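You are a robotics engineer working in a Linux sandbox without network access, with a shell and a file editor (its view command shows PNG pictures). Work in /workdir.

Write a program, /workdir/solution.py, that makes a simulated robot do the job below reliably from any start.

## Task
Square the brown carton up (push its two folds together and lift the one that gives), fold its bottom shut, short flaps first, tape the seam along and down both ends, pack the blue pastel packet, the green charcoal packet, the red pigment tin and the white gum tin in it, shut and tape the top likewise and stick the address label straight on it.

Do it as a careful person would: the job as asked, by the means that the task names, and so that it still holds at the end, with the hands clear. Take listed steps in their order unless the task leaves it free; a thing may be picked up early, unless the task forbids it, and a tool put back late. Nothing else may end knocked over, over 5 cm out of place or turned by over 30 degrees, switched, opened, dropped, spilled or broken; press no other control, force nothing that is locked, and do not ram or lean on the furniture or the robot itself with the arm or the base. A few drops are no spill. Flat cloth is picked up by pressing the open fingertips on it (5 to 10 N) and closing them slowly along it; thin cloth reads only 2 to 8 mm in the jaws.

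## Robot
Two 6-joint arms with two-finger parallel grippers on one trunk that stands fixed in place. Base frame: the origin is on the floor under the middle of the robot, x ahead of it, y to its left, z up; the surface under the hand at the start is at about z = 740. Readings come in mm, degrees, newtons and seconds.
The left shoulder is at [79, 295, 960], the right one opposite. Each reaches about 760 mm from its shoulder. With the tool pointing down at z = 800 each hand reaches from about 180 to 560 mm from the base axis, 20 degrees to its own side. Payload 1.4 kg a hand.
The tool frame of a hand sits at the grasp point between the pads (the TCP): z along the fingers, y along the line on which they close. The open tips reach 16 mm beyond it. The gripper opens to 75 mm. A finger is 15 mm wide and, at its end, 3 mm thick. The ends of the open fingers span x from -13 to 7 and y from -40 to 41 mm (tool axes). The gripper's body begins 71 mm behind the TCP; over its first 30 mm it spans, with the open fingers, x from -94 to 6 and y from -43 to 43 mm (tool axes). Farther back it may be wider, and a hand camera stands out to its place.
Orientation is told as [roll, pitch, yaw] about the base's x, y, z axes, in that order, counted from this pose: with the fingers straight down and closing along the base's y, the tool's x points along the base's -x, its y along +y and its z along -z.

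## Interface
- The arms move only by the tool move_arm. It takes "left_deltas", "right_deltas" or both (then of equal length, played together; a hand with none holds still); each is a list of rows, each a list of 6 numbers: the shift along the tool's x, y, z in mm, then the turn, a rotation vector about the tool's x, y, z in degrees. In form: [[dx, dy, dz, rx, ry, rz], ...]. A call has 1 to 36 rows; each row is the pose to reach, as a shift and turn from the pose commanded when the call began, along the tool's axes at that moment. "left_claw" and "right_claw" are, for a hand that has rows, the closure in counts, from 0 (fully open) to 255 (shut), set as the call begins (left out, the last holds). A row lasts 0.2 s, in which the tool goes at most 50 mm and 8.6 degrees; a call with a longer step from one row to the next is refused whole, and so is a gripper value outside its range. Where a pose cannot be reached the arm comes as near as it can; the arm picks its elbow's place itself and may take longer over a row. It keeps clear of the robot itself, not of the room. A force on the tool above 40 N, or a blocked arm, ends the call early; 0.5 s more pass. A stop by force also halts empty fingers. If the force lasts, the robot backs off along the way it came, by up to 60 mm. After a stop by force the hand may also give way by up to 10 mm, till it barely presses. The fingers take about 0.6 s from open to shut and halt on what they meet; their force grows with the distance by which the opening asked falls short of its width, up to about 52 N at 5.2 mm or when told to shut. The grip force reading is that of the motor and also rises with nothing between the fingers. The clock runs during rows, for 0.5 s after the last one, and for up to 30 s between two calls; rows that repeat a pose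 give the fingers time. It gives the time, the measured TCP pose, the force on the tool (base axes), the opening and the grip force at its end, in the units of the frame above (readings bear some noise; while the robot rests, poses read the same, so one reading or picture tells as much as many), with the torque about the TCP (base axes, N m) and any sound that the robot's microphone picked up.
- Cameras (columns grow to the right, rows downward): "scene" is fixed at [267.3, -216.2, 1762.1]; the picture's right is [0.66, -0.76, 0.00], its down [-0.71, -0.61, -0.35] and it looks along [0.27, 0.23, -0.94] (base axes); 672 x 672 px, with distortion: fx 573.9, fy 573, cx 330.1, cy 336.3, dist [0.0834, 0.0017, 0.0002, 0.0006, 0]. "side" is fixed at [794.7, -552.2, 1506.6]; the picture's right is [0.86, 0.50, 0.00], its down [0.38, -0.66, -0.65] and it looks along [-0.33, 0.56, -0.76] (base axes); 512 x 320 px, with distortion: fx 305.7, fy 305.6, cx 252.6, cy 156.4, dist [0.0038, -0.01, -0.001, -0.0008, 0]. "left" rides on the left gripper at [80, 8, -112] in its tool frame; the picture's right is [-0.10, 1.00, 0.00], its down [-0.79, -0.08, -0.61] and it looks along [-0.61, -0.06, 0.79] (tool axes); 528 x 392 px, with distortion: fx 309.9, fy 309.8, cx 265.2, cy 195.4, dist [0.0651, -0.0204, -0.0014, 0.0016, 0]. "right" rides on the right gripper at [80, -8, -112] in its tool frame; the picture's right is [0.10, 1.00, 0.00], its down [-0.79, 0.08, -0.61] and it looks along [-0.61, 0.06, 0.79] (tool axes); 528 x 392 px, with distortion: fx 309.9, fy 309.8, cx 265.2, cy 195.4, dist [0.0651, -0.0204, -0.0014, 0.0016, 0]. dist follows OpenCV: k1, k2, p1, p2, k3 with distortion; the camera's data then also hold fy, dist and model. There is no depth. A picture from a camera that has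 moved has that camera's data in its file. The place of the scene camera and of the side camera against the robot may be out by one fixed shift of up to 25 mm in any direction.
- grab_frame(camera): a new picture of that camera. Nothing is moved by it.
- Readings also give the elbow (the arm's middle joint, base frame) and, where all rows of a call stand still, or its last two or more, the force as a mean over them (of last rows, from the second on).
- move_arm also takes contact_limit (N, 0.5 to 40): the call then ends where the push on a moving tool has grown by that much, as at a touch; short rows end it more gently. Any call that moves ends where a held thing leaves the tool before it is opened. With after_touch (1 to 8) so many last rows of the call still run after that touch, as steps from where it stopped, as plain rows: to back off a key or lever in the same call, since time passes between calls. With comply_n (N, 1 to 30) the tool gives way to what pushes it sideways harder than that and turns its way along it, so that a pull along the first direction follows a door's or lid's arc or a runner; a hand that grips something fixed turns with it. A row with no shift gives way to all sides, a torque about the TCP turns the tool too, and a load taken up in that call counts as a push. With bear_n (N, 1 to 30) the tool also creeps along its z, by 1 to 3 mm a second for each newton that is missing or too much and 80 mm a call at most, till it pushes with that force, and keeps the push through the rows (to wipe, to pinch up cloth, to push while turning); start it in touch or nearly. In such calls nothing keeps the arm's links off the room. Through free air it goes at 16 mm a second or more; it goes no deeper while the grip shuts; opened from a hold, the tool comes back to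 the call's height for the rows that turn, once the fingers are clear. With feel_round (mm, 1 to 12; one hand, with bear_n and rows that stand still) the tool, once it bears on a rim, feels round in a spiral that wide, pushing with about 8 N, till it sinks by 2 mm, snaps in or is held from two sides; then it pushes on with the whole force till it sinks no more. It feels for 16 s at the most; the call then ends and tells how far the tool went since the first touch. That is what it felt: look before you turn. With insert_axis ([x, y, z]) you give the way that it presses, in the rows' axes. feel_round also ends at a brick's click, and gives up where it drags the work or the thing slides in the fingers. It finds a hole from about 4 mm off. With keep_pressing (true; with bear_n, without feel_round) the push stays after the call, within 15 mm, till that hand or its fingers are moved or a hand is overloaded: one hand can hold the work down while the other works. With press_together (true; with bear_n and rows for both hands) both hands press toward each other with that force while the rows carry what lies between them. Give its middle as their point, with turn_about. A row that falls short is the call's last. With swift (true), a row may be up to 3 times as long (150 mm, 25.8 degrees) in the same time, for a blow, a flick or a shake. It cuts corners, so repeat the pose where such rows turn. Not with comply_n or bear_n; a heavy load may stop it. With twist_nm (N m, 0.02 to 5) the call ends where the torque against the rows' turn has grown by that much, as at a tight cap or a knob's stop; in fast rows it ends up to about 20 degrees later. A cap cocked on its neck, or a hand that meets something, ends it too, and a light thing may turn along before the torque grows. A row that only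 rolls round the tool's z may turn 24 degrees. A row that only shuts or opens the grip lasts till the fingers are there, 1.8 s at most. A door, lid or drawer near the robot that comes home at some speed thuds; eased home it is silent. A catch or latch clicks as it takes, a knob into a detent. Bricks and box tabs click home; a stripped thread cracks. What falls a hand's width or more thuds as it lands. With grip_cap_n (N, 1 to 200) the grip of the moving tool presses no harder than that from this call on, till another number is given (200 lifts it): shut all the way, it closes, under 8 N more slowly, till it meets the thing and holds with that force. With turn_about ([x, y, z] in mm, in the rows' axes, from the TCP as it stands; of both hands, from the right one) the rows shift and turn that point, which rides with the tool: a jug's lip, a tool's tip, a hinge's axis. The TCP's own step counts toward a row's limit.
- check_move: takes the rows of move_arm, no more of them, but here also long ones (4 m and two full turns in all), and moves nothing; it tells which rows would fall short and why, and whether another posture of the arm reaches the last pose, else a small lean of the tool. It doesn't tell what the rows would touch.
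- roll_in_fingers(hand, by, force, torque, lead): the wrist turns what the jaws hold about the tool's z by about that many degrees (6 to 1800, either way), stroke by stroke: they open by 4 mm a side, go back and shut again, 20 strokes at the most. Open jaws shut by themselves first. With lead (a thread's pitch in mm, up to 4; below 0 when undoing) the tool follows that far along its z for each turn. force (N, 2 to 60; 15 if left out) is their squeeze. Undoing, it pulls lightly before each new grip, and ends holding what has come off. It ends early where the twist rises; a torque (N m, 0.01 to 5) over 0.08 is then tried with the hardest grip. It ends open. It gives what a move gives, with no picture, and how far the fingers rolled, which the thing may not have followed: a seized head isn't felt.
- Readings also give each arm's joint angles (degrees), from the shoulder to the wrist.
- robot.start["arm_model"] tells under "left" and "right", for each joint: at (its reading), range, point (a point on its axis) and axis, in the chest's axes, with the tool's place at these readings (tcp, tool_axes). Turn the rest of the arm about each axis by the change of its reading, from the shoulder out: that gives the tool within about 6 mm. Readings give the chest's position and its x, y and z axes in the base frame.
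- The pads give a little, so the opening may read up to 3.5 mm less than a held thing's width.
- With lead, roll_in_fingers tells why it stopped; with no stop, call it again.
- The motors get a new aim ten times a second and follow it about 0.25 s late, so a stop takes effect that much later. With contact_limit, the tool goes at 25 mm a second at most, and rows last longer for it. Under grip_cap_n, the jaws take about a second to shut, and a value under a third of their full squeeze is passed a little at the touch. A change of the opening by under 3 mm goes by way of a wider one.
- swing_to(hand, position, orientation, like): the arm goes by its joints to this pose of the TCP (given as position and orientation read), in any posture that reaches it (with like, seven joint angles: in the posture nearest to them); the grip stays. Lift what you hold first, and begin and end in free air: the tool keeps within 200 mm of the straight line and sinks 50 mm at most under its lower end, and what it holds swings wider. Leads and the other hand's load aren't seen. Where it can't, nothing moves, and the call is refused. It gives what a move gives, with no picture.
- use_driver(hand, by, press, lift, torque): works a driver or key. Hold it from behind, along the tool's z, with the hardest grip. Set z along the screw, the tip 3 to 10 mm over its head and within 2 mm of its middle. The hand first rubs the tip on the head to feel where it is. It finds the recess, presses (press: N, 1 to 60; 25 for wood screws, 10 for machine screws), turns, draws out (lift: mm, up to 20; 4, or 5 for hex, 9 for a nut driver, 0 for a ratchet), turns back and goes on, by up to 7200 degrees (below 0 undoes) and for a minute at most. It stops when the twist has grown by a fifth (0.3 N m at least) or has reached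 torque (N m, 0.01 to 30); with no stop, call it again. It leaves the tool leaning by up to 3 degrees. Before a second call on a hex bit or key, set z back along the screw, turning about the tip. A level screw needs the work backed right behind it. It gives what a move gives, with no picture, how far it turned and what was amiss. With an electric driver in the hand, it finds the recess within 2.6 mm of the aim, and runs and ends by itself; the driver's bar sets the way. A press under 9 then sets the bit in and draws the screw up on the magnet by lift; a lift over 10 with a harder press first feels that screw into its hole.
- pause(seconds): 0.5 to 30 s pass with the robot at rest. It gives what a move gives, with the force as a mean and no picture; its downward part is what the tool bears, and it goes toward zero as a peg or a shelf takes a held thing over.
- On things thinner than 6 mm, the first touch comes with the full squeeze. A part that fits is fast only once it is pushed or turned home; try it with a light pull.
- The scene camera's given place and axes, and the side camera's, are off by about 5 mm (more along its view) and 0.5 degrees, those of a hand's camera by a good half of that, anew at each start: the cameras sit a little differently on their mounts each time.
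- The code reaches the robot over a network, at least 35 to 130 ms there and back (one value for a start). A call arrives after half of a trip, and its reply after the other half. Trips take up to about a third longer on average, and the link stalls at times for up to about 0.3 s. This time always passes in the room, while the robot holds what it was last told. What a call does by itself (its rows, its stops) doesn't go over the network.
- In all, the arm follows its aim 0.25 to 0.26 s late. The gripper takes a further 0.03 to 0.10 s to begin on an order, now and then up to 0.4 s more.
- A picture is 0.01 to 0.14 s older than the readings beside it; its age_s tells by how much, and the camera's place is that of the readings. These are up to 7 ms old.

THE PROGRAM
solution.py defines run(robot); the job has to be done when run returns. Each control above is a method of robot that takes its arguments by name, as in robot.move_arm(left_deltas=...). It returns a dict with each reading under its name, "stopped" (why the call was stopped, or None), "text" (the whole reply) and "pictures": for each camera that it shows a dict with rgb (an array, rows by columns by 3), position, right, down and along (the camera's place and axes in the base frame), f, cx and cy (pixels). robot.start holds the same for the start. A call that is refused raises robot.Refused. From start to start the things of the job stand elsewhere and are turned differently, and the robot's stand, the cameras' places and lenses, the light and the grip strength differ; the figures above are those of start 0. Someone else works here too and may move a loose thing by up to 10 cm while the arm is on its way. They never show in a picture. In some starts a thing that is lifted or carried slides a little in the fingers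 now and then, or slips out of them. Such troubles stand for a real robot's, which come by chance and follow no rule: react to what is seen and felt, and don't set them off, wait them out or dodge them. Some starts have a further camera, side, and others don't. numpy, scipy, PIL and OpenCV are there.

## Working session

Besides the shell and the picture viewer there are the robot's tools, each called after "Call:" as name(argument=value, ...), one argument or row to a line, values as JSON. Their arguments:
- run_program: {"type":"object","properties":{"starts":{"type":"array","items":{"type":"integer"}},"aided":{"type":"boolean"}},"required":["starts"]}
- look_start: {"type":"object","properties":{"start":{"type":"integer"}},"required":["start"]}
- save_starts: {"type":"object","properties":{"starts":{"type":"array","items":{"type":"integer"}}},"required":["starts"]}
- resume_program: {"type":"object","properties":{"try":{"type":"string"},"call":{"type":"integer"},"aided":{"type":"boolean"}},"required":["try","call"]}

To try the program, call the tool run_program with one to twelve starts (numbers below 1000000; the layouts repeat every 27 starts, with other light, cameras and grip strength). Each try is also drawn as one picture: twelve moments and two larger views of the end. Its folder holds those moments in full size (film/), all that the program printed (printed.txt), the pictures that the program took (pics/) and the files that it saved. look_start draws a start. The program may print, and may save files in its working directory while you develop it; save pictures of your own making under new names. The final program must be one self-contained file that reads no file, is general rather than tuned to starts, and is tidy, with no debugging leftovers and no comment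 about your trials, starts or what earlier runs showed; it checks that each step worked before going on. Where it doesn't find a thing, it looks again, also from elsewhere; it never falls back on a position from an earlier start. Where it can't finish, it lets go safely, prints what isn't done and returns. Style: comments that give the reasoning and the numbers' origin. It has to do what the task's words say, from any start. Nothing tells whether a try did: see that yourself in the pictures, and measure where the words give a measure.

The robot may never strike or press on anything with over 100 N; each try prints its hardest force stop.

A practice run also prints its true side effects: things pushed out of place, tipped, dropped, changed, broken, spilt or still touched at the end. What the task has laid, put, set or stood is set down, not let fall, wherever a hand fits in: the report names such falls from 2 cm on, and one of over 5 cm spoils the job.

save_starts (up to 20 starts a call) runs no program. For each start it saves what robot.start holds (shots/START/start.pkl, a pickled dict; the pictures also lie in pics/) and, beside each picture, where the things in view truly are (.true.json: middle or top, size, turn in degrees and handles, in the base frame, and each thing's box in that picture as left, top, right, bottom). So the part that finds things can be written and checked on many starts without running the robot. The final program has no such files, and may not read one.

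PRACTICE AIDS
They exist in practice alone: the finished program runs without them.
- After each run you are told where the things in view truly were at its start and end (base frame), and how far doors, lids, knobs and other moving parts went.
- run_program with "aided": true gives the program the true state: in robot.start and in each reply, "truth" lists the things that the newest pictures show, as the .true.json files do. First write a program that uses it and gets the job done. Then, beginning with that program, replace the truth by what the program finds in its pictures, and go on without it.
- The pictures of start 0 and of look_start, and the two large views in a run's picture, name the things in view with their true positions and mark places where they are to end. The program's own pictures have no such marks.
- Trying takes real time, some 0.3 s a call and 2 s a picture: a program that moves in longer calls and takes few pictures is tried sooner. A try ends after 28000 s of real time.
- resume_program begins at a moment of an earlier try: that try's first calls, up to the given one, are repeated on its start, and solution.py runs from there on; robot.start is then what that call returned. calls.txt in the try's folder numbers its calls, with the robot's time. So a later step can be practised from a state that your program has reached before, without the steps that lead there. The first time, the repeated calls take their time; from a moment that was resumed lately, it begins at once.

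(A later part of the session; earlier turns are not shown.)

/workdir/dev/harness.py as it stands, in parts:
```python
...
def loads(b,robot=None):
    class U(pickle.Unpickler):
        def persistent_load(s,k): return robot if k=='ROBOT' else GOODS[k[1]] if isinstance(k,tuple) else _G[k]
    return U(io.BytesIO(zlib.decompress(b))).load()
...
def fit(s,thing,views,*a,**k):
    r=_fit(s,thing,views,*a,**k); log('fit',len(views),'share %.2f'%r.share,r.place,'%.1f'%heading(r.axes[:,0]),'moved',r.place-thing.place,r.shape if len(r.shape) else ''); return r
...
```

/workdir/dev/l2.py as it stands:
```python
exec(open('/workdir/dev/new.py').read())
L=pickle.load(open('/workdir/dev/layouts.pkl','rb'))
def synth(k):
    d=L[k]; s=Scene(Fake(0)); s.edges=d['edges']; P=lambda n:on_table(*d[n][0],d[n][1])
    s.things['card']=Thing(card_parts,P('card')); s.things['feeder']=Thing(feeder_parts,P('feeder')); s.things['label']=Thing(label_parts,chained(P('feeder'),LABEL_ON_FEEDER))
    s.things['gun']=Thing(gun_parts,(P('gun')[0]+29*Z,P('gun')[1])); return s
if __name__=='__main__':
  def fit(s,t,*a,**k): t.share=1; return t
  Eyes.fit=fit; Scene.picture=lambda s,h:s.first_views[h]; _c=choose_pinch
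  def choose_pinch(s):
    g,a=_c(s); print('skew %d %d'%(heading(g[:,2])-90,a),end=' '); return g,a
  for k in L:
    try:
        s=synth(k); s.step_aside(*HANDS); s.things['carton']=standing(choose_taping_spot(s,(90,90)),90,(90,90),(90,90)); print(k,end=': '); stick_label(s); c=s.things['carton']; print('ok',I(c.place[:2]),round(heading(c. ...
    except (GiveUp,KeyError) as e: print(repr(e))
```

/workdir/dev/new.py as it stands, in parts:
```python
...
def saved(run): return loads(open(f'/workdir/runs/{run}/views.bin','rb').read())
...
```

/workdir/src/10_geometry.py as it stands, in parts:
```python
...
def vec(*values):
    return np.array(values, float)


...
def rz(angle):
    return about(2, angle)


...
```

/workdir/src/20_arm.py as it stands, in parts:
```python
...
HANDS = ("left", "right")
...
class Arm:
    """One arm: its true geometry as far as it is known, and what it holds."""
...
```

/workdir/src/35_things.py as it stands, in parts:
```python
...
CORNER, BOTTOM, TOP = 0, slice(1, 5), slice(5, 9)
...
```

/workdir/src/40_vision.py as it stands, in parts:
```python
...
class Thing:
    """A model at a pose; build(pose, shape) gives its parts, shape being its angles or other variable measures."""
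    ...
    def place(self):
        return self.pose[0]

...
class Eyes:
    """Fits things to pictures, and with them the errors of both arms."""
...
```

```bash
cd /workdir; cat src/40_vision.py src/45_finding.py; cat dev/new.py
```

```text
# ---------------------------------------------------------------- pictures

def finger_hulls(opening):
    """Convex pieces that cover the hand as its camera sees it (tool axes)."""
    # Distance from the tip, least x and thickness of a finger, read off the pictures.
    cuts = ((0, -6, 2), (26, -32, 7), (64, -75, 25), (90, -94, 27))
    hulls = []
    for s in (-1, 1):
        rings = [[(x, s * (opening / 2 + y), 16 - t) for x in (low, 7) for y in (0, thick)] for t, low, thick in cuts]
        hulls += [vec(*a, *b) for a, b in zip(rings, rings[1:])]
    return hulls + [block(-94, 6, -50, 50, -85, -61).corners]


class View:
    """One picture of a hand camera, with the posture in which it was taken."""

    def __init__(self, picture, arm, q, opening, other_arm):
        self.hand, self.q, self.load = arm.hand, q, arm.load
        self.rgb = np.asarray(picture["rgb"])
        self.focal = vec(picture["f"], picture.get("fy", picture["f"]))
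        self.centre = vec(picture["cx"], picture["cy"])
        self.dist = np.asarray(picture.get("dist", np.zeros(5)), float)
        self.size = vec(*self.rgb.shape[1::-1])
        hand_mask = np.zeros(self.rgb.shape[:2], np.uint8)
        for hull in finger_hulls(opening):
            cv2.fillConvexPoly(hand_mask, cv2.convexHull(self.project(MOUNT[arm.hand], hull)[0].astype(np.int32)), 1)
        hidden = cv2.dilate(hand_mask, np.ones((11, 11), np.uint8))
        if len(arm.held):
            outline = cv2.convexHull(self.project(MOUNT[arm.hand], arm.held[:, :3])[0].astype(np.int32))
            cv2.polylines(cv2.fillConvexPoly(hidden, outline, 1), [outline], True, 1, 24)
        for pixel, depth, radius in zip(*self.project(arm.camera(q), other_arm[0]), other_arm[1]):
            if depth > radius + 5 and np.abs(pixel - self.centre).max() < 480:
                cv2.circle(hidden, tuple(pixel.astype(int).tolist()), int(self.focal[0] * (radius + 5) / depth), 1, -1)
        self.free = hidden == 0
        # The fingers are neutral grey, which gives the camera's colour cast.
        own = self.rgb[cv2.erode(hand_mask, np.ones((25, 25), np.uint8)) > 0].mean(0)
        self.image = cv2.GaussianBlur((self.rgb * own.mean() / own).astype(np.float32), (0, 0), 0.8)
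        self.image = np.dstack([self.image, table_brightness(self.image, self.free)])

    def project(self, camera, points):
        """Pixels and depths of points."""
        p = (points - camera[0]) @ camera[1]
        depth = p[..., 2]
        x, y = (np.clip(p[..., k] / np.maximum(depth, 1), -1.6, 1.6) for k in (0, 1))
        k1, k2, p1, p2, k3 = self.dist
        r2 = np.minimum(x * x + y * y, 1.5)
        gain = 1 + r2 * (k1 + r2 * (k2 + r2 * k3))
        bent = (x * gain + 2 * p1 * x * y + p2 * (r2 + 2 * x * x), y * gain + 2 * p2 * x * y + p1 * (r2 + 2 * y * y))
        return np.stack(bent, -1) * self.focal + self.centre, depth

    def shows(self, pixels, depth):
        inside = (depth > 30) & (pixels > 3).all(-1) & (pixels < self.size - 4).all(-1)
        i = np.clip(pixels, 0, self.size - 1).astype(int)
        return inside & self.free[i[..., 1], i[..., 0]]

    def sample(self, image, pixels):
        p = pixels.astype(np.float32)
        return cv2.remap(image, p[..., 0], p[..., 1], cv2.INTER_LINEAR, borderMode=cv2.BORDER_REPLICATE)


def ramp(value, zero, one):
    return np.clip((value - zero) / (one - zero), 0, 1)


# Brightness, red against blue, and green against both.  Of the logarithms, shade changes only the first.
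OPPONENT = vec([1 / 3, 1 / 3, 1 / 3], [1, 0, -1], [-0.5, 1, -0.5]).T


def tones(rgb):
    return np.moveaxis(np.log(rgb + 10) @ OPPONENT, -1, 0)


def table_brightness(image, free):
    """How bright the grey table is, or would be, at each pixel; sunlight falls on parts of it."""
    light, warm, green = tones(image[::4, ::4])
    greyness = free[::4, ::4] / (0.005 + (warm + 0.04) ** 2 + green ** 2) + 1e-3
    level = np.median(light[greyness >= np.percentile(greyness, 92)])
    for _ in range(4):
        weight = greyness / (1 + ((light - level) / 0.2) ** 2) ** 2
        level = cv2.GaussianBlur(weight * light, (0, 0), 11) / cv2.GaussianBlur(weight, (0, 0), 11)
    return cv2.resize(level, image.shape[1::-1]).astype(np.float32)


def likeness(colour, pixels):
    """How well pixels (red, green, blue, the table's brightness) suit a colour, from 0 to 1."""
    light, warm, green = tones(pixels[..., :3])
    light = light - pixels[..., 3]
    neutral = ramp(np.abs(warm - 0.05), 0.4, 0.3) * ramp(np.abs(green), 0.16, 0.1)
    return {"brown": ramp(warm, 0.15, 0.35) * ramp(green, -0.25, -0.12),
            "orange": ramp(warm, 0.55, 0.75),
            "red": ramp(warm, 0.3, 0.55) * ramp(green, -0.08, -0.2),
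            "green": ramp(green, 0.05, 0.14) * ramp(warm, 0.25, 0.1),
            "blue": ramp(warm, -0.15, -0.35),
            "grey": ramp(np.abs(warm + 0.02), 0.2, 0.1) * ramp(np.abs(light), 0.5, 0.2),
            "pale": ramp(light, -0.7, -0.35) * neutral,
            "black": ramp(light, -0.3, -0.6) * neutral,
            "white": ramp(light, 0.03, 0.3) * neutral}[colour]


# ---------------------------------------------------------------- fitting a model to the edges in pictures

def edge_points(view, camera, parts, spacing):
    """Points on those edges of the parts that the view should show: part, own place, outward step."""
    found = []
    for k, (shape, pose, _) in enumerate(parts):
        eye = (camera[0] - pose[0]) @ pose[1]
        facing = shape.normals @ eye > shape.offsets
        a, b = shape.corners[shape.edges[:, 0]], shape.corners[shape.edges[:, 1]]
        outline = facing[shape.edges[:, 2]] != facing[shape.edges[:, 3]]
        count = norm(np.cross(unit(a - eye), unit(b - eye))) * view.focal[0] / spacing
        for i in np.flatnonzero(outline & (count > 0.3) & (norm(b - a) > 4)):
            n = int(min(count[i], 40)) + 1
            own = a[i] + np.outer((np.arange(n) + 0.5) / n, b[i] - a[i])
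            out = unit(np.cross(b[i] - a[i], a[i] - eye))
            out *= np.sign(out @ (a[i] - shape.middle))
            found.append(np.c_[np.full(n, k), own, np.tile(out, (n, 1)), np.tile(unit(b[i] - a[i]), (n, 1))])
    found = np.vstack(found or [np.zeros((0, 10))])
    index, own, out, along = found[:, 0].astype(int), found[:, 1:4], found[:, 4:7], found[:, 7:]
    keep = view.shows(*view.project(camera, placed(parts, index, own)))
    # Left out too: edges that are hidden, and those where a part of the same colour carries on flush.
    beside = placed(parts, index, own + 1.5 * out)
    colours = np.array([part.colour for part in parts])[index, None]
    for shape, pose, colour in parts:
        behind = beside + np.where(colours == colour, 3, -3) * unit(beside - camera[0])
        keep &= ~shape.hides((camera[0] - pose[0]) @ pose[1], (behind - pose[0]) @ pose[1])
    return index[keep], own[keep], out[keep], along[keep]


def placed(parts, index, own):
    places, axes = (np.array([part.pose[k] for part in parts]) for k in (0, 1))
    return places[index] + apply(axes[index], own)


def edge_candidates(view, pixels, normals, colours, reach):
    """Offsets along the normals and strengths (0 to 1) of the five best edges near each pixel."""
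    steps = np.arange(-reach - 4, reach + 5.0)
    line = pixels[:, None] + steps[:, None] * normals[:, None]
    tangents = normals[:, None, ::-1] * vec(1, -1)
    samples = np.mean([view.sample(view.image, line + t * tangents) for t in (-3, -1, 1, 3)], 0)
    rgb = samples[..., :3]
    slope = norm((rgb[:, 4:-2] - rgb[:, 2:-4]) @ OPPONENT * vec(1, 1.5, 2))
    here, before, after = slope[:, 1:-1], slope[:, :-2], slope[:, 2:]
    # A step of a tenth of the brightness counts as half an edge; of white things, which glare, half as much.
    faint = np.where(colours == "white", 0.05, 0.1)[:, None] * (rgb[:, 4:-4].mean(-1) + 15)
    strength = (here >= before) * (here > after) * here ** 2 / (here ** 2 + faint ** 2)
    strength *= view.shows(line[:, 4:-4], np.inf)
    for colour in set(colours):
        strength[colours == colour] *= 0.25 + 0.75 * likeness(colour, samples[colours == colour, 1:-7])
    offsets = steps[4:-4] + 0.5 * (before - after) / np.minimum(before - 2 * here + after, -1e-6)
    best = np.argsort(-strength * np.exp(-(steps[4:-4] / reach) ** 2 / 2), 1)[:, :5]
    return np.take_along_axis(offsets, best, 1).clip(-reach, reach), np.take_along_axis(strength, best, 1)


def best_match(J, offsets, strengths, mean, cov, tries):
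    """The change of the unknowns that lays most points on edges.

    Robust least squares with a shrinking tolerance, begun from many draws of the prior.
    """
    information = np.linalg.inv(cov)
    draws = np.random.default_rng(0).standard_normal((tries, len(mean))) @ np.linalg.cholesky(cov).T
    change = np.vstack([0 * mean, mean + draws[1:]])
    spread = np.sqrt(np.median(((J @ cov) * J).sum(1))) if tries > 1 else 3
    products = (J[:, :, None] * J[:, None, :]).reshape(len(J), -1)
    for tolerance in np.geomspace(max(spread / 2, 2), 1.0, 9):
        miss = offsets - (change @ J.T)[..., None]
        votes = strengths / (1 + (miss / (2 * tolerance)) ** 2) ** 2
        pick = votes.argmax(-1)[..., None]
        vote, miss = np.take_along_axis(votes, pick, -1)[..., 0], np.take_along_axis(miss, pick, -1)[..., 0]
        weight = vote / tolerance ** 2
        H = (weight @ products).reshape(len(change), len(mean), -1)
        g = (weight * miss) @ J + apply(H, change)
        change = np.linalg.solve(H + information, (g + information @ mean)[..., None])[..., 0]
    k = np.argmax(vote.sum(1) - 0.5 * (((change - mean) @ information) * (change - mean)).sum(1))
    return change[k], H[k], g[k], vote[k]


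Match = namedtuple("Match", "camera x H g share points")


def match_view(view, model, camera, x, cov):
    """Fit camera pose and model to one picture, given their joint covariance.

    H and g hold what the picture says: a change d from the fitted values costs d H d - 2 g d.
    """
    prior_camera, prior_x, match = camera, x, None
    for tries in (60, 12, 1):
        parts = model(x)
        index, own, out, along = edge_points(view, camera, parts, 7)
        if len(index) < 10:
            return None
        points = placed(parts, index, own)
        pixels = view.project(camera, points)[0]
        tangents = unit(view.project(camera, placed(parts, index, own + 0.1 * along))[0] - pixels)
        normals = tangents[:, ::-1] * vec(1, -1)
        normals *= np.sign(((view.project(camera, placed(parts, index, own + out))[0] - pixels) * normals).sum(1))[:, None]
        moved = [view.project(stepped(camera, step), points)[0] for step in 0.01 * np.eye(6)]
        moved += [view.project(camera, placed(model(x + step), index, own))[0] for step in 0.01 * np.eye(len(x))]
        J = ((np.array(moved) - pixels) * normals).sum(-1).T / 0.01
        spread = np.sqrt(np.percentile(((J @ cov) * J).sum(1), 80))
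        reach = int({60: np.clip(2.5 * spread, 8, 90), 12: np.clip(spread / 2, 6, 16), 1: 5}[tries])
        colours = np.array([part.colour for part in parts])[index]
        mean = np.r_[pose_step(camera, prior_camera), prior_x - x]
        offsets, strengths = edge_candidates(view, pixels, normals, colours, reach)
        change, H, g, vote = best_match(J, offsets, strengths, mean, cov, tries if tries == 60 else 1)
        camera, x = stepped(camera, change[:6]), x + change[6:]
        match = Match(camera, x, H, g - H @ change, vote.mean(), (pixels + (J @ change)[:, None] * normals, vote))
    return match


class Thing:
    """A model at a pose; build(pose, shape) gives its parts, shape being its angles or other variable measures."""

    def __init__(self, build, pose, shape=()):
        self.build, self.pose, self.shape = build, pose, np.array(shape, float)
        self.share = 0.0        # how much of its outline was found on edges when it was fitted
        self.faint = False      # whether it has been missed in a picture although it was there
        self.spread = None      # how uncertain the fit left shift, turn and shape

    @property
    def place(self):
        return self.pose[0]

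    @property
    def axes(self):
        return self.pose[1]

    def parts(self):
        return self.build(self.pose, self.shape)

    def changed(self, change):
        return Thing(self.build, (self.place + change[:3], from_rotvec(change[3:6]) @ self.axes), self.shape + change[6:])


# What the arm's error model leaves unexplained at the camera.
JITTER = vec(1, 1, 1, 0.2, 0.2, 0.2)


class Eyes:
    """Fits things to pictures, and with them the errors of both arms."""

    def __init__(self, arms):
        self.arms = arms
        self.cov = np.diag(np.tile(ERROR_SPREAD, 2) ** 2)

    def camera(self, view):
        return self.arms[view.hand].camera(view.q, load=view.load)

    def fit(self, thing, views, spread, learn=False, least=0.4):
        """The thing as the views show it.  spread: how far its shift, turn and shape may be off (0: known)."""
        spread = np.asarray(spread, float)
        free = np.eye(len(spread))[spread > 0]
        n, m = len(ERRORS), len(free)
        prior = np.r_[self.arms["left"].errors, self.arms["right"].errors, np.zeros(m)]
        information = block_diag(np.linalg.inv(self.cov), np.diag(spread[spread > 0] ** -2))
        jitter = np.diag(np.r_[JITTER, np.zeros(m)] ** 2)

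        def model(x):
            return [part for part in thing.changed(x @ free).parts() if part.colour]

        def expected(view, z):
            own = n * HANDS.index(view.hand)
            trials = z[own:own + n] + 0.01 * np.eye(n + 1, n, -1)
            places, axes = self.arms[view.hand].camera(view.q, trials, view.load)
            T = np.zeros((6 + m, len(z)))
            T[:6, own:own + n] = pose_step((places[0], axes[0]), (places[1:], axes[1:])).T / 0.01
            T[6:, 2 * n:] = np.eye(m)
            return (places[0], axes[0]), T

        def solve(matches, z):
            H, g = information.copy(), information @ (prior - z)
            for k, match in matches.items():
                camera, T = expected(views[k], z)
                miss = np.r_[pose_step(match.camera, camera), z[2 * n:] - match.x]
                soften = np.linalg.inv(np.eye(6 + m) + match.H @ jitter)
                H += T.T @ soften @ match.H @ T
                g += T.T @ soften @ (match.g - match.H @ miss)
            cov = np.linalg.inv(H)
            return z + cov @ g, cov

        # Each view is matched with the help of those before it, then again with the help of all the others.
        # Any of the first few may lead, in case the leading one locks on to something else.
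        best = None
        for lead in range(min(3, len(views))):
            matches, z, tried = {}, prior, {}
            for k in [*np.roll(range(len(views)), -lead)] * min(2, len(views)):
                matches.pop(k, None)
                z, cov = solve(matches, z)
                camera, T = expected(views[k], z)
                match = tried[k] = match_view(views[k], model, camera, z[2 * n:], T @ cov @ T.T + jitter)
                if match and match.share > least:
                    matches[k] = match
                    z = solve(matches, z)[0]
            votes = [match.points[1] for match in tried.values() if match]
            share = np.concatenate(votes).mean() if matches else 0.0
            if best is None or share > best[0]:
                best = share, solve(matches, z), tried
            if len(matches) == len(votes) and share > least + 0.2:
                break
        share, (z, cov), tried = best
        found = thing.changed(z[2 * n:] @ free)
        found.share, found.spread, found.matches = share, np.sqrt(np.diag(cov)[2 * n:]) @ free, tried
        if learn and share > least + 0.15:
            self.arms["left"].errors, self.arms["right"].errors, self.cov = z[:n], z[n:2 * n], cov[:2 * n, :2 * n]
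        return found


# ---------------------------------------------------------------- finding things on the table

# The table as a plan of square cells; rows run along x, columns along y.
CELL = 4.0
PLAN = np.stack(np.meshgrid(np.arange(110, 950, CELL), np.arange(-760, 600, CELL), [0.0], indexing="ij"), -1)[:, :, 0]


def corners_of(part):
    return part.pose[0] + part.shape.corners @ part.pose[1].T


def outline_of(thing):
    return np.vstack([corners_of(part) for part in thing.parts()])


def colour_plan(eyes, views, colour, height, known=()):
    """How far the views agree, from 0 to 1, that each cell has the colour; known parts are looked past."""
    total, count = 0, 0.5
    for view in views:
        camera = eyes.camera(view)
        covered = np.zeros(view.free.shape, np.float32)
        # What has no colour in the model, as the card at the back, can only be mistaken for something white.
        for part in (part for part in known if part.colour or colour == "white"):
            corners, depths = view.project(camera, corners_of(part))
            if depths.min() > 20:
                cv2.fillConvexPoly(covered, cv2.convexHull(corners.astype(np.int32)), 1)
        pixels, depth = view.project(camera, PLAN + height * Z)
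        seen = view.shows(pixels, depth) & (view.sample(covered, pixels) == 0)
        total = total + seen * likeness(colour, view.sample(view.image, pixels))
        count = count + seen
    return (total / count).astype(np.float32)


def table_edges(eyes, views):
    """x of the table's front edge and y of its left one: where the plan turns grey along most of a line."""
    grey = colour_plan(eyes, views, "grey", TABLE)
    xs, ys = PLAN[:, 0, 0], PLAN[0, :, 1]
    step = np.r_[-np.linspace(0.2, 1, 8), np.linspace(1, 0.2, 8)]
    front = xs[np.correlate(grey[xs < 500][:, np.abs(ys + 100) < 500].mean(1), step).argmax() + 8] - CELL / 2
    near = (xs > front + 20) & (xs < 540)
    return front, ys[ys > 350][np.correlate(grey[near][:, ys > 350].mean(0), step).argmin() + 8] - CELL / 2


def candidates(eyes, views, thing, yaws, edges, known):
    """Poses at which the thing's footprint has its colours and the band round it has not, the best first."""
    scores = np.zeros((len(yaws), *PLAN.shape[:2]), np.float32)
    for colour in sorted({part.colour for part in thing.parts()} - {None, "pale"}):
        pieces = [corners_of(part) - thing.place for part in thing.parts() if part.colour == colour]
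        corners = np.vstack(pieces)
        # A white thing shows best by its lit top, the others by their sides.
        height = corners[:, 2].max() if colour == "white" else corners[:, 2].mean()
        plan = colour_plan(eyes, views, colour, thing.place[2] + height, known)
        # The floor tells nothing: it is as brown as a carton that juts out over it.
        plan[(PLAN[..., 0] < edges[0]) | (PLAN[..., 1] > edges[1])] = 0.5 * (colour == "brown")
        half = int(norm(corners).max() / CELL) + 6
        for score, yaw in zip(scores, yaws):
            inside = np.zeros((2 * half + 1,) * 2, np.float32)
            for piece in pieces:
                cells = (piece @ rz(yaw).T)[:, 1::-1] / CELL + half
                cv2.fillConvexPoly(inside, cv2.convexHull((16 * cells).astype(np.int32)), 1, shift=4)
            band = cv2.dilate(inside, np.ones((9, 9))) - inside
            score += cv2.filter2D(plan, -1, inside / inside.sum() - band / band.sum(), borderType=cv2.BORDER_REPLICATE)
    for _ in range(3):
        k, i, j = np.unravel_index(scores.argmax(), scores.shape)
        yield Thing(thing.build, (PLAN[i, j] + thing.place[2] * Z, rz(yaws[k]) @ thing.axes), thing.shape), scores.max()
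        scores[:, norm(PLAN - PLAN[i, j]) < 40] = -1
import glob,pickle,json,time,sys,os
RESUME={}; NOLOG=1
for f_ in sorted(glob.glob('/workdir/src/*.py'))+['/workdir/dev/harness.py']: exec(compile(open(f_).read(),f_,'exec'))
np.set_printoptions(precision=2,suppress=True,linewidth=170)
def log(*a): print(*a)
def cam_of(p):
    U,_,V=np.linalg.svd(np.array([p['right'],p['down'],p['along']]).T); return np.array(p['position'],float),U@V
def draw(view,m,scale=1):
    im=np.ascontiguousarray(view.rgb[...,::-1]).copy(); im[~view.free]=im[~view.free]*.6+np.array([60,0,0])
    im=cv2.resize(im,None,fx=scale,fy=scale,interpolation=cv2.INTER_CUBIC)
    if m is not None:
        for p,v in zip(*m.points): cv2.circle(im,tuple(((p+.5)*scale-.5).round().astype(int)),1,(0,255,0) if v>.4 else (0,0,255),-1)
        cv2.putText(im,'%.2f'%m.share,(5,20),0,.6,(0,255,255),2)
    return im
def sheet(ims,cols,name='v/a.png',w=None):
    if w: ims=[cv2.resize(i,(w,int(w*i.shape[0]/i.shape[1])),interpolation=cv2.INTER_AREA) for i in ims]
    ims=ims+[0*ims[0]]*(-len(ims)%cols); cv2.imwrite('/workdir/'+name,np.vstack([np.hstack(ims[i:i+cols]) for i in range(0,len(ims),cols)]))
def ori(o): return Rotation.from_euler('xyz',o,degrees=True).as_matrix()@DOWN
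def load36(k,arms):
    d=pickle.load(open(f'/workdir/runs/036_start{k}/data.pkl','rb'))
    V=[View(e['pic'],arms[e['h']],np.array(e['r'][e['h']+'_joint angles'])[JOINTS],75) for e in d['D']]
    return V,{t['name']:t for e in [d['start']]+[e['g'] for e in d['D']] for t in e['truth']}
def ck(run,stage,robot=None):
    return loads(open(sorted(glob.glob(f'/workdir/runs/{run}/ck_{stage}_*.bin'),key=lambda s:float(s.split('_')[-1][:-4]))[-1],'rb').read(),robot)
def saved(run): return loads(open(f'/workdir/runs/{run}/views.bin','rb').read())
class Fake:
    """ideal robot without a world, for trying the planning"""
    Refused=RuntimeError
    def __init__(s,k=0,start=None):
        s.start=start or pickle.load(open(f'/workdir/shots/{k}/start.pkl','rb')); s.r=dict(s.start,stopped=None); s.t=0
        s.cmd={h:np.array(s.start[h+'_joint angles'])[JOINTS] for h in HANDS}; s.trace=[]
    def move_arm(s,**k):
        for h in HANDS:
            if h+'_deltas' in k:
                rows=np.array(k[h+'_deltas']); n=len(rows); c=nominal_chain(h,s.cmd[h]); P=stepped((c.place,c.axes),rows)
                s.cmd[h]=q=nominal_joints(h,P[0][-1],P[1][-1])[0]; s.r[h+'_joint angles']=np.insert(q,2,0)
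            if h+'_claw' in k: s.r[h+'_opening']=75*(1-k[h+'_claw']/255)
        s.t+=.2*n+.6; return dict(s.r)
    def check_move(s,**k): return {'text':''}
    def swing_to(s,**k): return dict(s.r)
    def pause(s,seconds): s.t+=seconds; return dict(s.r)
    def grab_frame(s,camera): return s.start
def crop(v,cam,c,r,S=420,m=None):
    px,d=v.project(cam,np.array(c,float)); h=r*v.focal[0]/d
    M=np.array([[S/2/h,0,S/2-px[0]*S/2/h],[0,S/2/h,S/2-px[1]*S/2/h]])
    im=cv2.warpAffine(np.ascontiguousarray(v.rgb[...,::-1]),M,(S,S),flags=cv2.INTER_CUBIC)
    if m is not None:
        for p,w in zip(*m.points): cv2.circle(im,tuple((M[:,:2]@p+M[:,2]).round().astype(int)),2,(0,255,0) if w>.4 else (255,0,255),-1)
        cv2.putText(im,'%.2f'%m.share,(5,20),0,.6,(0,255,255),2)
    return im
def load37(k):
    V,T=saved(f'037_start{k}'); arms={h:Arm(h) for h in HANDS}; E=Eyes(arms)
    arms['left'].errors,arms['right'].errors,E.cov=pickle.load(open(f'/workdir/dev/cal{k}.pkl','rb')); return V,T,E
```

```bash
cd /workdir; cat dev/harness.py | cut -c1-260; cat dev/g8.py | cut -c1-260; cat dev/x_turn.py | tail -25 | cut -c1-220
```

```text
import pickle,io,zlib,base64,sys,time,traceback,types
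np.set_printoptions(precision=1,suppress=True,linewidth=170)
_G=globals(); LOG=[]; TRUTH={}; NOW=[0.]; VIEWS=[]
def _names():
    N={id(v):k for k,v in _G.items() if isinstance(v,(type,types.FunctionType))}
    N.update({id(v):('GOODS',k) for k,v in GOODS.items()}); return N
def dumps(o):
    N=_names(); f=io.BytesIO()
    class P(pickle.Pickler):
        def persistent_id(s,x):
            if isinstance(x,Spy): return 'ROBOT'
            if isinstance(x,(type,types.FunctionType)) and id(x) in N and getattr(x,'__module__','')==__name__: return N[id(x)]
    P(f).dump(o); return zlib.compress(f.getvalue(),3)
def loads(b,robot=None):
    class U(pickle.Unpickler):
        def persistent_load(s,k): return robot if k=='ROBOT' else GOODS[k[1]] if isinstance(k,tuple) else _G[k]
    return U(io.BytesIO(zlib.decompress(b))).load()
def _vget(s):
    d=dict(s.__dict__); d['gain']=(s.image[...,:3].mean((0,1))/s.rgb.mean((0,1))); del d['image']; d['rgb']=cv2.imencode('.jpg',s.rgb[...,::-1],[1,97])[1]; d['free']=cv2.imencode('.png',s.free.astype('u1'))[1]; return d
def _vset(s,d):
    s.__dict__.update(d); s.rgb=cv2.imdecode(d['rgb'],1)[...,::-1]; s.free=cv2.imdecode(d['free'],0)>0; s.image=cv2.GaussianBlur((s.rgb*d['gain']).astype('f4'),(0,0),.8)
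    s.image=np.dstack([s.image,table_brightness(s.image,s.free)])
View.__getstate__=_vget; View.__setstate__=_vset
def log(*a):
    with open('log.txt','a') as f: print('%.1f'%NOW[0],*a,file=f)
class Spy:
    def __init__(s,r): s.r=r; s.start=r.start; s.Refused=r.Refused; s.take(r.start)
    def take(s,rep):
        NOW[0]=rep.get('time_s',NOW[0])
        for t in rep.get('truth',[]) or []: TRUTH[t['name']]=dict(t,t=NOW[0])
    def __getattr__(s,n):
        def call(**k):
            rep=getattr(s.r,n)(**k); s.take(rep)
            odd=[x for x in rep if 'out of reach' in x]
            if rep.get('stopped') or odd: log('STOP',rep.get('stopped'),[(x,rep[x]) for x in odd],[np.round(rep.get(h+'_joint angles'))for h in HANDS])
            if rep.get('heard'): log('heard',rep['heard'])
            return rep
        return call
def checkpoint(scene,stage):
    scene.body.reply={k:v for k,v in scene.body.reply.items() if k!='pictures'}
    open('ck_%s_%.2f.bin'%(stage,NOW[0]),'wb').write(dumps(scene)); log('== checkpoint',stage)
def restore(robot):
    for t,b in sorted(RESUME.items(),key=lambda x:abs(x[0]-robot.start['time_s'])):
        if abs(t-robot.start['time_s'])<2: return loads(base64.b64decode(b),robot)
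def run(robot):
    robot=Spy(robot); scene=restore(robot) or Scene(robot)
    try: main(scene)
    except Exception: print('FAILED at',NOW[0],traceback.format_exc().strip().split('\n')[-1]); log(' < '.join('%s:%d'%(f.name,f.lineno) for f in traceback.extract_tb(sys.exc_info()[2])[::-1] if f.name!='g'))
    open('views.bin','wb').write(dumps((VIEWS,TRUTH)))
TN={'blue packet':'blue pastel packet','green packet':'green charcoal packet','red tin':'red pigment tin','white tin':'white gum tin','carton':'brown carton','gun':'red tape gun','label':'address label'}
def traced(name):
    f=_G[name]
    def g(*a,**k):
        log('>',name,*[x for x in a if isinstance(x,(str,int,float))])
        try: return f(*a,**k)
        except GiveUp as e: log('!',name,e); raise
    g.__name__=name; _G[name]=g
_fit=Eyes.fit
def fit(s,thing,views,*a,**k):
    r=_fit(s,thing,views,*a,**k); log('fit',len(views),'share %.2f'%r.share,r.place,'%.1f'%heading(r.axes[:,0]),'moved',r.place-thing.place,r.shape if len(r.shape) else ''); return r
if 'NOLOG' not in _G: Eyes.fit=fit
def tr(name):
    t=TRUTH.get(TN.get(name,name)); return t and (t['centre'],t.get('yaw'),t.get('tilt'),round(NOW[0]-t['t']))
def ctruth():
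    A=[];B=[];DA=[];DB=[]; T={k[13:]:v for k,v in TRUTH.items() if k.startswith('brown carton ') and v['t']>=NOW[0]-.5}
    for s_,(a,w,h,ax) in dict(front=(0,-86.75,50.5,[1,0,0]),back=(0,86.75,50.5,[-1,0,0]),left=(-121.75,0,47,[0,0,-1]),right=(121.75,0,47,[0,0,1])).items():
        for e,sg in(('bottom',-1),('top',1)):
            t=T.get('%s %s flap'%(s_,e))
            if t:
                A.append([a,sg*h,w]);B.append(t['pivot'])
                if w: DA.append(np.array(ax)*sg*100); DB.append(np.array(t['axis'])*100)
    ang={''.join(w[0] for w in k.split()):round(t['now']) for k,t in sorted(T.items()) if 'now' in t and k!='back wall' and abs(t['now'])>1.5}
    if len(A)<3: return None,None,ang
    A=np.array(A,float);B=np.array(B,float); R=Rotation.align_vectors(np.vstack([B-B.mean(0)]+DB),np.vstack([A-A.mean(0)]+DA))[0].as_matrix()
    return B.mean(0)-R@A.mean(0),R,ang
def I(a): return ','.join(str(int(round(x))) for x in a)
def pr(body,tag='',hands=HANDS,cam='scene'):
    body.robot.grab_frame(camera=cam); c,R,ang=ctruth(); s=tag
    for h in hands: p=body.pose(h)[0]; s+=' %s %s e %s F %s'%(h[0].upper(),I(p),I(p-body.aim(h).place),I(body.felt(h)))
    if c is not None: s+=' | c %s hd %.0f up %s'%(I(c),heading(R[:,0]),I(100*R[2]))
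    log(s,' '.join('%s=%d'%x for x in ang.items()))
WATCH=[0]; _move=Body.move
def move(s,goals,*a,**k):
    _move(s,goals,*a,**k)
    if WATCH[0] and sys._getframe(1).f_code.co_name in WATCH[0]: pr(s,'',list(goals))
Body.move=move
_picture=Scene.picture
def picture(s,hand):
    v=_picture(s,hand)
    if 'NOLOG' not in _G:
        f=sys._getframe(1); names=[]
        while f and len(names)<4: names.append(f.f_code.co_name); f=f.f_back
        VIEWS.append((NOW[0],names,dumps((v,{h:a.errors for h,a in s.body.arms.items()},s.eyes.cov,s.things))))
    return v
Scene.picture=picture
_send=Body.send
def send(s,commands,*a,**k):
    r=_send(s,commands,*a,**k)
    if 'NOLOG' not in _G:
        f=sys._getframe(1); names=[]
        while f and len(names)<2:
            if f.f_code.co_name not in('play','move','g','follow','send'): names.append(f.f_code.co_name)
            f=f.f_back
        with open('moves.txt','a') as o: print('%.1f'%NOW[0],'<'.join(names),*['%s %s e %s F %s ft %s o %.0f lag %.0f;'%(h[0].upper(),I(s.pose(h)[0]),I(s.pose(h)[0]-s.aim(h).place),I(s.felt(h)),I(s.reply[h+'_ft_force']),s.opening(h),norm(nominal_chain(h,s.driv
    return r
Body.send=send
__name__='x'; exec(open('/workdir/dev/l2.py').read())
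# whole job on an ideal robot
def fit(s,t,*a,**k): t.share=1; return t
Eyes.fit=fit; Scene.picture=lambda s,h:s.first_views[h]; Scene.holds=lambda s,h:True; log=lambda *a:None
_q=Body.q; Body.q=lambda s,h:s.drives[h].aim if hasattr(s,'drives') else _q(s,h); tape_shows=lambda *a:True
def dry(k,run):
    f=Fake(k); s=ck(run,'00',f)
    for h in HANDS: f.cmd[h]=s.body.drives[h].sent
    f.r=dict(s.body.reply); s.in_hand={}; s.lost={}; Drive.sure=True; Thing.faint=False; s.carton_doubts=[]; s.packed={}; choose_places(s)
    global stand_up; _m=Fake.move_arm
    def mv(s,**k):
        r=_m(s,**k)
        for h in HANDS: r[h+'_opening']=max(r[h+'_opening'],2)
        return r
    Fake.move_arm=mv
    for name,step in JOB[1:]:
        t=time.time(); attempt(s,step); print(name,round(f.t),round(time.time()-t),end='; ')
    return s
s=dry(0,'064_start21'); s.carton_doubts=[s.things['carton']]; recover(s)
def trace_carry(scene, poses, squeeze=6):
    body, thing = scene.body, scene.things["carton"]
    ways = carrying_ways(scene, poses)[0]
    log('axes',[ (h,I(100*(poses[0][1].T@ways[h][0][1])[:,2]),I(100*(poses[0][1].T@ways[h][0][1])[:,1])) for h in HANDS])
    def at(k, gap=0, push=0):
        inward = {hand: -SIDE[hand] * poses[k][1][:, 0] for hand in HANDS}
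        return {hand: Goal(ways[hand][k][0] - gap * inward[hand], ways[hand][k][1], push * inward[hand]) for hand in HANDS}
    def show(n=1):
        for _ in range(n):
            body.robot.grab_frame(camera='scene'); c,R,_=ctruth()
            if c is not None: log('  c',I(c),'hd %.0f'%heading(R[:,0]),'tips',[I((body.pose(h)[0]-c)@R) for h in HANDS],'roll %.0f'%(np.degrees(np.arctan2(R[2,1],R[2,2]))%360),'e',[I(body.pose(h)[0]-body.aim(h).place) fo
    def follow(*stages, **options):
        body.move({hand: [stage[hand] for stage in stages] for hand in HANDS}, **options)
    body.travel(at(0, STAND_OFF), scene.room(), dict.fromkeys(HANDS, 0))
    body.settle(*HANDS)
    follow(at(0, 6), at(0), at(0, 0, squeeze), rows=3); show()
    for ks,n in CUTS: follow(*[at(k, 0, squeeze) for k in ks], step=10, rows=3); log(ks); show(n)
    follow(at(-1), at(-1, 8), at(-1, STAND_OFF), rows=3); show(2)
def main(s):
    slide_to(s, s.packing_spot, 40)
    trace_carry(s, quarter_turn(s.things["carton"], s.packing_spot), 10)
CUTS=[((1,2,3,4),22),((10,11,12,13),4)]
```

```bash
cd /workdir; cat src/60_scene.py; for r in 16 18 19 20 21; do grep -h ' fit ' runs/067_start$r/log.txt | grep '\] \[' | awk '{printf "%s:%s ",$3,$5}'; echo; done
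```

```text
# ---------------------------------------------------------------- looking

# Joint angles at which an arm waits out of the way, over its own end of the table.
ASIDE = vec(-50, -12, 95, 55, 90, 0)
ORIENTATIONS = cone(-Z, 95, 13000)[0]


def patch(x, y, depth, breadth):
    """A grid of points on the table."""
    return vec(*[(x + i * depth / 2, y + j * breadth / 2, TABLE + 20) for i in (-1, 0, 1) for j in (-1, -0.3, 0.3, 1)])


# Until the things are found, the hands keep out of all the space that they might fill.
UNKNOWN_ROOM = Room([fixed(block(150, 1200, -900, 900, 0, 810)), fixed(block(500, 1200, -300, 500, 0, 830)),
                     fixed(block(640, 1200, -900, 900, 0, 1020))])
CARTON_AREA, GUN_AREA = patch(430, -200, 330, 520), patch(450, -530, 380, 200)
NEAR_GOODS_AREA, FAR_GOODS_AREA = patch(400, 170, 320, 520), patch(620, 100, 300, 460)
WHOLE_TABLE = [("left", NEAR_GOODS_AREA), ("left", FAR_GOODS_AREA), ("right", CARTON_AREA), ("right", GUN_AREA)]


def resting(build, height=0, shape=()):
    return Thing(build, ((TABLE + height) * Z, np.eye(3)), shape)


# What is searched for: a sample of the thing, and the headings that it may have.
SOUGHT = {"carton": (resting(lying_carton_parts, 0, [FLAT_CORNER] + [0] * 8), np.arange(-150, -29, 4)),
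          "gun": (resting(gun_parts, GUN_HEIGHT), np.arange(-60, 90, 5)),
          "label": (resting(label_parts, 75), np.arange(-175, 0, 6)),
          **{name: (resting(build), np.arange(0, 180, 10) if "packet" in name else [0]) for name, build in GOODS.items()}}


def sliding(thing, shift, turn):
    """The spread of a thing that can only slide and turn on the table."""
    return np.r_[shift, shift, 0, 0, 0, turn, np.zeros(len(thing.shape))]


# A thing in the fingers: its name, the thing as it lay before, the fingertips' pose on it and the width between them.
Held = namedtuple("Held", "name thing grasp width")


class Scene:
    """The robot and all that it knows of the table."""

    def __init__(self, robot):
        self.body = Body(robot)
        self.eyes = Eyes(self.body.arms)
        self.things = {}
        self.turned_over = False
        self.packed = {}            # the goods that are in the carton, with their places in its axes
        self.in_hand = {}           # for each hand that holds a thing, the Held
        self.lost = {}              # for each hand that has lost a thing, the Held and where the hand was
        self.carton_doubts = []     # other states in which the carton may be, if the present step goes wrong
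        self.gun_home = None        # the pose in which the gun lay when it was first taken
        self.dabbing = None         # the right hand's axes for pressing on the label
        self.edges = None           # x of the table's front edge, y of its left edge
        self.rng = np.random.default_rng(0)
        self.first_views = {hand: self.view_of(hand, robot.start) for hand in HANDS}

    def parts(self, *without):
        return [part for name, thing in self.things.items() if name not in without for part in thing.parts()]

    def room(self, *without):
        return Room(self.parts(*without))

    def view_of(self, hand, reply):
        body = self.body
        # The other arm is masked out, but not what it holds.
        bare = copy(body.arms[other(hand)])
        bare.held = NOTHING
        return View(reply["pictures"][hand], body.arms[hand], body.q(hand), body.opening(hand), bare.balls(body.q(other(hand))))

    def picture(self, hand):
        return self.view_of(hand, self.body.robot.grab_frame(camera=hand))

    def vantage(self, hand, points, room, distances=(230, 420), unlike=()):
        """A free posture, not far off, from which the camera sees the points, and differently from earlier views."""
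        body, lens, n = self.body, self.first_views[hand], len(ORIENTATIONS)
        arm, axes = body.arms[hand], ORIENTATIONS @ MOUNT[hand][1]
        # The lower half of the picture is mostly filled by the fingers.
        sight = apply(axes, unit(self.rng.uniform((-0.3, -0.4, 1), (0.3, -0.05, 1), (n, 3))))
        eye = points.mean(0) - sight * self.rng.uniform(*distances, (n, 1))
        q, margin = arm.joints(eye + apply(ORIENTATIONS, arm.point - MOUNT[hand][0]), ORIENTATIONS)
        q, eye, axes, sight = (a[(margin > 4) & (sight[:, 2] < -0.45)] for a in (q, eye, axes, sight))
        seen = lens.shows(*lens.project((ORIGIN, np.eye(3)), (points - eye[:, None]) @ axes))
        merit = -0.5 * sight[:, 2] - np.abs(q - body.drives[hand].aim).max(1) / 250
        if unlike:
            merit += np.min([norm(sight - unit(points.mean(0) - self.eyes.camera(view)[0])).clip(max=0.7)
                             + (norm((q - view.q)[:, :5]) / 60 + 2 * (view.hand != hand)).clip(max=1.3)
                             for view in unlike], 0)
        free = body.gap_function(hand, room, body.drives[other(hand)].aim)
        others = body.arms[other(hand)].balls(body.q(other(hand)))
        best = np.argsort(-merit - 3 * seen.mean(1))[:500]
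        best = best[free(q[best]) > 30][:120]
        if not len(best):
            raise GiveUp(f"the {hand} hand finds no place to look from")
        rays = points[:, None] + np.linspace(0.12, 0.9, 14)[:, None] * (eye[best, None, None] - points[:, None])
        clear = (room.gaps(rays, 0).min(-1) > 6) & (ball_gap((rays, np.zeros(14)), others) > 10)
        return q[best[np.argmax(merit[best] + 3 * (seen[best] & clear).mean(1))]]

    def look(self, hand, points, room=None, **wishes):
        room = room or self.room()
        for tries_left in (2, 1, 0):
            try:
                self.body.travel({hand: self.vantage(hand, points, room, **wishes)}, room)
                return self.picture(hand)
            except GiveUp:
                if not tries_left:
                    raise

    def holds(self, hand):
        # The pads give, so the opening reads up to 3.5 mm less than the width.
        return -7 < self.body.opening(hand) - self.in_hand[hand].width < 4

    def check_hold(self, hand):
        if not self.holds(hand):
            raise GiveUp(f"the {self.in_hand[hand].name} is not in the fingers")

    def hover(self, name, hand, grasp, height):
        """Bring the open hand to so high over a grasp of a thing, till its camera agrees to within a few mm."""
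        for _ in range(4):
            before = self.things[name]
            if not self.confirm(name, hand):
                raise GiveUp(f"the {name} was no longer in its place")
            place, axes = chained(self.things[name].pose, grasp)
            if norm(self.things[name].place - before.place) < 5 and self.things[name].share > 0.55:
                break
            self.body.move({hand: Goal(place + height * Z, axes)}, rows=2)
        return place, axes

    def step_aside(self, *hands):
        self.body.travel({hand: ASIDE for hand in hands}, self.room())

    def search(self, name, views, learn=False, spread=(7, 5)):
        """Search the whole table for a thing, and note where it is.  False if the views do not show it."""
        sample, yaws = SOUGHT[name]
        spread = sliding(sample, spread[0], spread[1] * (len(yaws) > 1))
        for guess, score in candidates(self.eyes, views, sample, yaws, self.edges, self.parts(name)):
            found = self.eyes.fit(guess, views, spread, learn) if score > 0.3 else guess
            # The plainer its colours stand out, the more of its outline may be hidden.
            if found.share + score / 5 > 0.58:
                self.things[name] = found
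                return True
        return False

    def hunt(self, name, views, areas, room=None, **wishes):
        """Search the views for a thing, then further ones of the (hand, area)s till it shows."""
        for hand, area in [*areas, (None, None)]:
            if views and self.search(name, views, **wishes):
                return
            if hand:
                self.body.travel({other(hand): ASIDE}, room or self.room())
                views.append(self.look(hand, area, room, distances=(280, 480), unlike=views))
        raise GiveUp(f"the {name} was not found")

    def confirm(self, name, *hands):
        """Take a thing's place anew from where the hands are.  False if it had to be looked for from elsewhere."""
        old, views = self.things[name], [self.picture(hand) for hand in hands]
        # Half of a straight outline still fits after a shift along it; of a round one, hardly any does.
        least = 0.25 if old.faint else 0.38 if "tin" in name else 0.5
        found = self.eyes.fit(old, views, sliding(old, 5, 4 * (len(SOUGHT[name][1]) > 1)), least=0.8 * least)
        if found.share > least and norm(found.place - old.place) < 14:
            self.things[name], found.faint = found, old.faint
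            return True
        corners = outline_of(old)
        around = patch(*corners.mean(0)[:2], *(np.ptp(corners, axis=0)[:2] + 160))
        views.append(self.look(hands[-1], around, unlike=views))
        self.hunt(name, views, [(hands[0], around), *WHOLE_TABLE])
        self.things[name].faint = norm(self.things[name].place - old.place) < 14
        return False


def survey(scene):
    """Find everything, from postures that differ enough to tell the arms' errors as well."""
    views = list(scene.first_views.values())
    for hand, areas in (("right", [CARTON_AREA] * 3 + [FAR_GOODS_AREA, CARTON_AREA, CARTON_AREA, GUN_AREA, GUN_AREA]),
                        ("left", [NEAR_GOODS_AREA, FAR_GOODS_AREA] * 2 + [CARTON_AREA] * 4)):
        scene.body.travel({other(hand): ASIDE}, UNKNOWN_ROOM)
        for area in areas:
            views.append(scene.look(hand, area, UNKNOWN_ROOM, distances=(330, 520), unlike=views))
    interpret(scene, views)


def interpret(scene, views):
    eyes, things = scene.eyes, scene.things
    # The flat carton is large enough to be found while the cameras' poses are still some degrees off.
    scene.edges = table_edges(eyes, views)[0] + 15, 600
    scene.hunt("carton", views, [("left", CARTON_AREA), ("right", CARTON_AREA)], UNKNOWN_ROOM, learn=True, spread=(20, 5))
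    scene.edges = table_edges(eyes, views)
    scene.hunt("gun", views, [("right", GUN_AREA)] * 2, UNKNOWN_ROOM, learn=True)
    # Sunlight on the table can look as white as the card, so only the back right is searched for it.
    back_right = scene.edges[0] + 330, 80
    foot, _ = next(candidates(eyes, views, resting(card_foot_parts), np.arange(-111, -68, 3), back_right, scene.parts()))
    things["card"] = Thing(card_parts, foot.pose)
    elsewhere = [("left", FAR_GOODS_AREA), ("left", NEAR_GOODS_AREA), ("right", FAR_GOODS_AREA), ("right", CARTON_AREA)]
    scene.hunt("label", views, elsewhere, UNKNOWN_ROOM, learn=True)
    things["feeder"] = Thing(feeder_parts, chained(things["label"].pose, inverse(LABEL_ON_FEEDER)))
    for name in GOODS:
        scene.hunt(name, views, elsewhere, UNKNOWN_ROOM)
    things["carton"] = eyes.fit(things["carton"], views, sliding(things["carton"], 5, 2))
18:0.82 18:0.83 2:0.69 2:0.70 2:0.64 2:0.65 2:0.66 2:0.71 2:0.62 2:0.72 1:0.63 2:0.67 1:0.54 1:0.55 1:0.44 1:0.52 1:0.58 2:0.62 2:0.00 3:0.00 4:0.00 5:0.00 6:0.00 2:0.76 2:0.00 2:0.00 2:0.00 2:0.76 2:0.00 4:0.74 4:0.72 4:0.00 4:0.43 4:0.74 4:0.72 2:0.71 2:0.66 1:0.67 1:0.73 1:0.64 1:0.63 2:0.63 2:0.72 2:0.75 2:0.74 2:0.58 2:0.73 1:0.74 2:0.73 1:0.69 1:0.68 1:0.79 2:0.64 2:0.66 
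18:0.83 18:0.83 2:0.79 2:0.74 3:0.76 2:0.70 2:0.74 2:0.53 2:0.59 2:0.61 2:0.64 2:0.55 2:0.68 1:0.60 2:0.63 1:0.49 1:0.52 1:0.59 1:0.57 2:0.54 2:0.70 2:0.62 1:0.61 1:0.68 1:0.60 1:0.62 2:0.54 2:0.66 2:0.67 2:0.74 2:0.55 2:0.75 1:0.71 2:0.66 1:0.49 1:0.59 1:0.64 2:0.60 2:0.62 2:0.74 
18:0.79 18:0.80 2:0.81 2:0.75 2:0.68 2:0.78 2:0.78 2:0.78 2:0.78 2:0.79 2:0.78 2:0.00 2:0.00 2:0.00 2:0.00 4:0.80 4:0.80 4:0.80 4:0.80 4:0.80 4:0.80 4:0.18 4:0.18 4:0.00 4:0.13 2:0.71 2:0.66 2:0.54 2:0.63 2:0.58 2:0.66 2:0.55 2:0.69 1:0.51 2:0.61 1:0.54 1:0.73 1:0.70 1:0.60 2:0.55 2:0.74 2:0.56 1:0.66 1:0.69 1:0.62 1:0.61 2:0.53 2:0.59 2:0.65 2:0.79 2:0.54 2:0.80 1:0.63 2:0.65 1:0.55 1:0.50 1:0.56 1:0.64 1:0.57 2:0.68 2:0.63 2:0.66 2:0.55 2:0.49 3:0.52 
18:0.84 18:0.84 2:0.79 2:0.86 2:0.68 2:0.69 2:0.60 2:0.65 2:0.68 2:0.68 2:0.60 2:0.75 1:0.62 2:0.68 1:0.51 1:0.51 1:0.43 1:0.52 1:0.56 2:0.59 2:0.00 3:0.00 4:0.68 2:0.72 2:0.66 1:0.68 1:0.72 1:0.63 1:0.61 2:0.56 2:0.66 2:0.62 2:0.75 2:0.64 2:0.78 1:0.74 2:0.71 1:0.60 1:0.60 1:0.50 1:0.49 1:0.64 1:0.78 2:0.68 2:0.55 2:0.53 
18:0.82 18:0.82 2:0.70 2:0.72 2:0.71 2:0.70 2:0.64 2:0.62 2:0.63 2:0.69 2:0.57 2:0.72 1:0.61 2:0.69 1:0.69 1:0.61 1:0.57 2:0.63 2:0.73 2:0.77 2:0.62 1:0.63 1:0.67 1:0.57 1:0.61 2:0.62 2:0.67 2:0.67 2:0.79 2:0.62 2:0.74 1:0.67 2:0.71 1:0.53 1:0.59 1:0.58 1:0.54 2:0.74 2:0.51 2:0.48 3:0.35 4:0.45 5:0.46 6:0.49 2:0.62 2:0.62 2:0.62 2:0.62 4:0.64 4:0.65 4:0.64 4:0.65 2:0.60 2:0.00 3:0.49 4:0.50 
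```

```bash
cd /workdir; cat > dev/t9.py <<'E'
exec(open('/workdir/dev/new.py').read())
from itertools import product
def get(run,t0,t1):
    V,_=saved(run); out=[loads(b) for t,n,b in V if t0<=t<=t1]
    arms={h:Arm(h) for h in HANDS}
    for h in HANDS: arms[h].errors=out[-1][1][h]
    E=Eyes(arms); E.cov=out[-1][2]; return [o[0] for o in out],E,out[-1][3]
for run,t0,t1 in(('067_start22',922,941),('067_start22',965,972),('067_start22',1023,1027),('067_start22',1023,1043),('067_start22',1225,1248)):
    V,E,T=get(run,t0,t1); old=T['carton']; print(t0,len(V),old.place,old.shape)
    if t0>1000: old=Thing(old.build,(vec(427,-118,old.place[2]),rz(-38)),old.shape)
    for a,b in product((5,50),repeat=2):
        g=Thing(old.build,old.pose,old.shape); g.shape[[5,7]]=a,b; t=time.time()
        f=E.fit(g,V,np.r_[10,10,0,0,0,4,3,0,0,0,0,10,10,10,10]); print('  ',a,b,'%.2f'%f.share,f.place,f.shape[TOP],'%.1fs'%(time.time()-t))
E
python dev/t9.py
```

```text
922 5 [480.03 -60.79 794.  ] [ 92.2   90.    90.    90.    90.    55.8  100.1   55.8  101.15]
   5 5 0.72 [453.89 -94.4  794.  ] [ 51.02  98.41   1.52 100.5 ] 0.3s
   5 50 0.61 [454.21 -94.61 794.  ] [ 50.9   98.48  22.45 100.56] 0.6s
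   50 5 0.72 [453.86 -94.4  794.  ] [ 51.1   98.4    1.51 100.47] 0.9s
   50 50 0.60 [454.11 -94.83 794.  ] [ 51.34  98.67  22.11 100.64] 0.6s
965 2 [480. -65. 794.] [ 92.28  90.    90.    90.    90.    47.24  98.65  27.76 100.72]
   5 5 0.63 [469.11 -75.99 794.  ] [  6.72  97.91   1.52 100.6 ] 0.1s
   5 50 0.56 [467.77 -76.16 794.  ] [ 43.04  98.82  46.38 100.78] 0.2s
   50 5 0.70 [469.12 -76.59 794.  ] [ 52.76  97.74   1.1  100.54] 0.1s
   50 50 0.60 [468.97 -76.53 794.  ] [ 53.1   97.81  41.17 100.71] 0.1s
1023 2 [469.32 -75.02 794.  ] [ 91.96  90.    90.    90.    90.    55.8   98.65  55.8  100.72]
   5 5 0.66 [ 428.55 -115.48  794.  ] [  7.75 101.13   2.74  99.33] 0.1s
   5 50 0.55 [ 428.55 -114.74  794.  ] [ 7.71 99.08 34.8  98.75] 0.2s
   50 5 0.75 [ 428.24 -115.67  794.  ] [ 52.49 101.42   2.63  98.79] 0.1s
   50 50 0.65 [ 428.11 -115.13  794.  ] [52.63 99.6  24.23 99.07] 0.1s
1023 6 [469.32 -75.02 794.  ] [ 91.96  90.    90.    90.    90.    55.8   98.65  55.8  100.72]
   5 5 0.63 [ 429.55 -115.31  794.  ] [ 29.88  98.69   1.9  100.11] 1.2s
   5 50 0.50 [ 429.53 -115.25  794.  ] [ 29.05  99.02  41.83 100.34] 1.2s
   50 5 0.72 [ 428.86 -115.71  794.  ] [ 51.21  98.6    1.53 100.09] 0.4s
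   50 50 0.60 [ 428.99 -115.79  794.  ] [ 51.24  98.8   23.48 100.37] 0.4s
1225 4 [467.34 -76.45 794.  ] [92.38 90.   90.   90.   90.   55.8  97.91 55.8  99.69]
   5 5 0.55 [ 427.41 -118.9   794.  ] [ 6.23 99.07  1.54 99.69] 0.8s
   5 50 0.48 [ 426.83 -118.57  794.  ] [ 5.92 99.27 33.29 99.48] 0.8s
   50 5 0.70 [ 426.4  -120.08  794.  ] [52.63 98.66  0.95 99.59] 0.3s
   50 50 0.62 [ 426.02 -119.55  794.  ] [52.99 99.22 32.89 99.58] 0.5s
```

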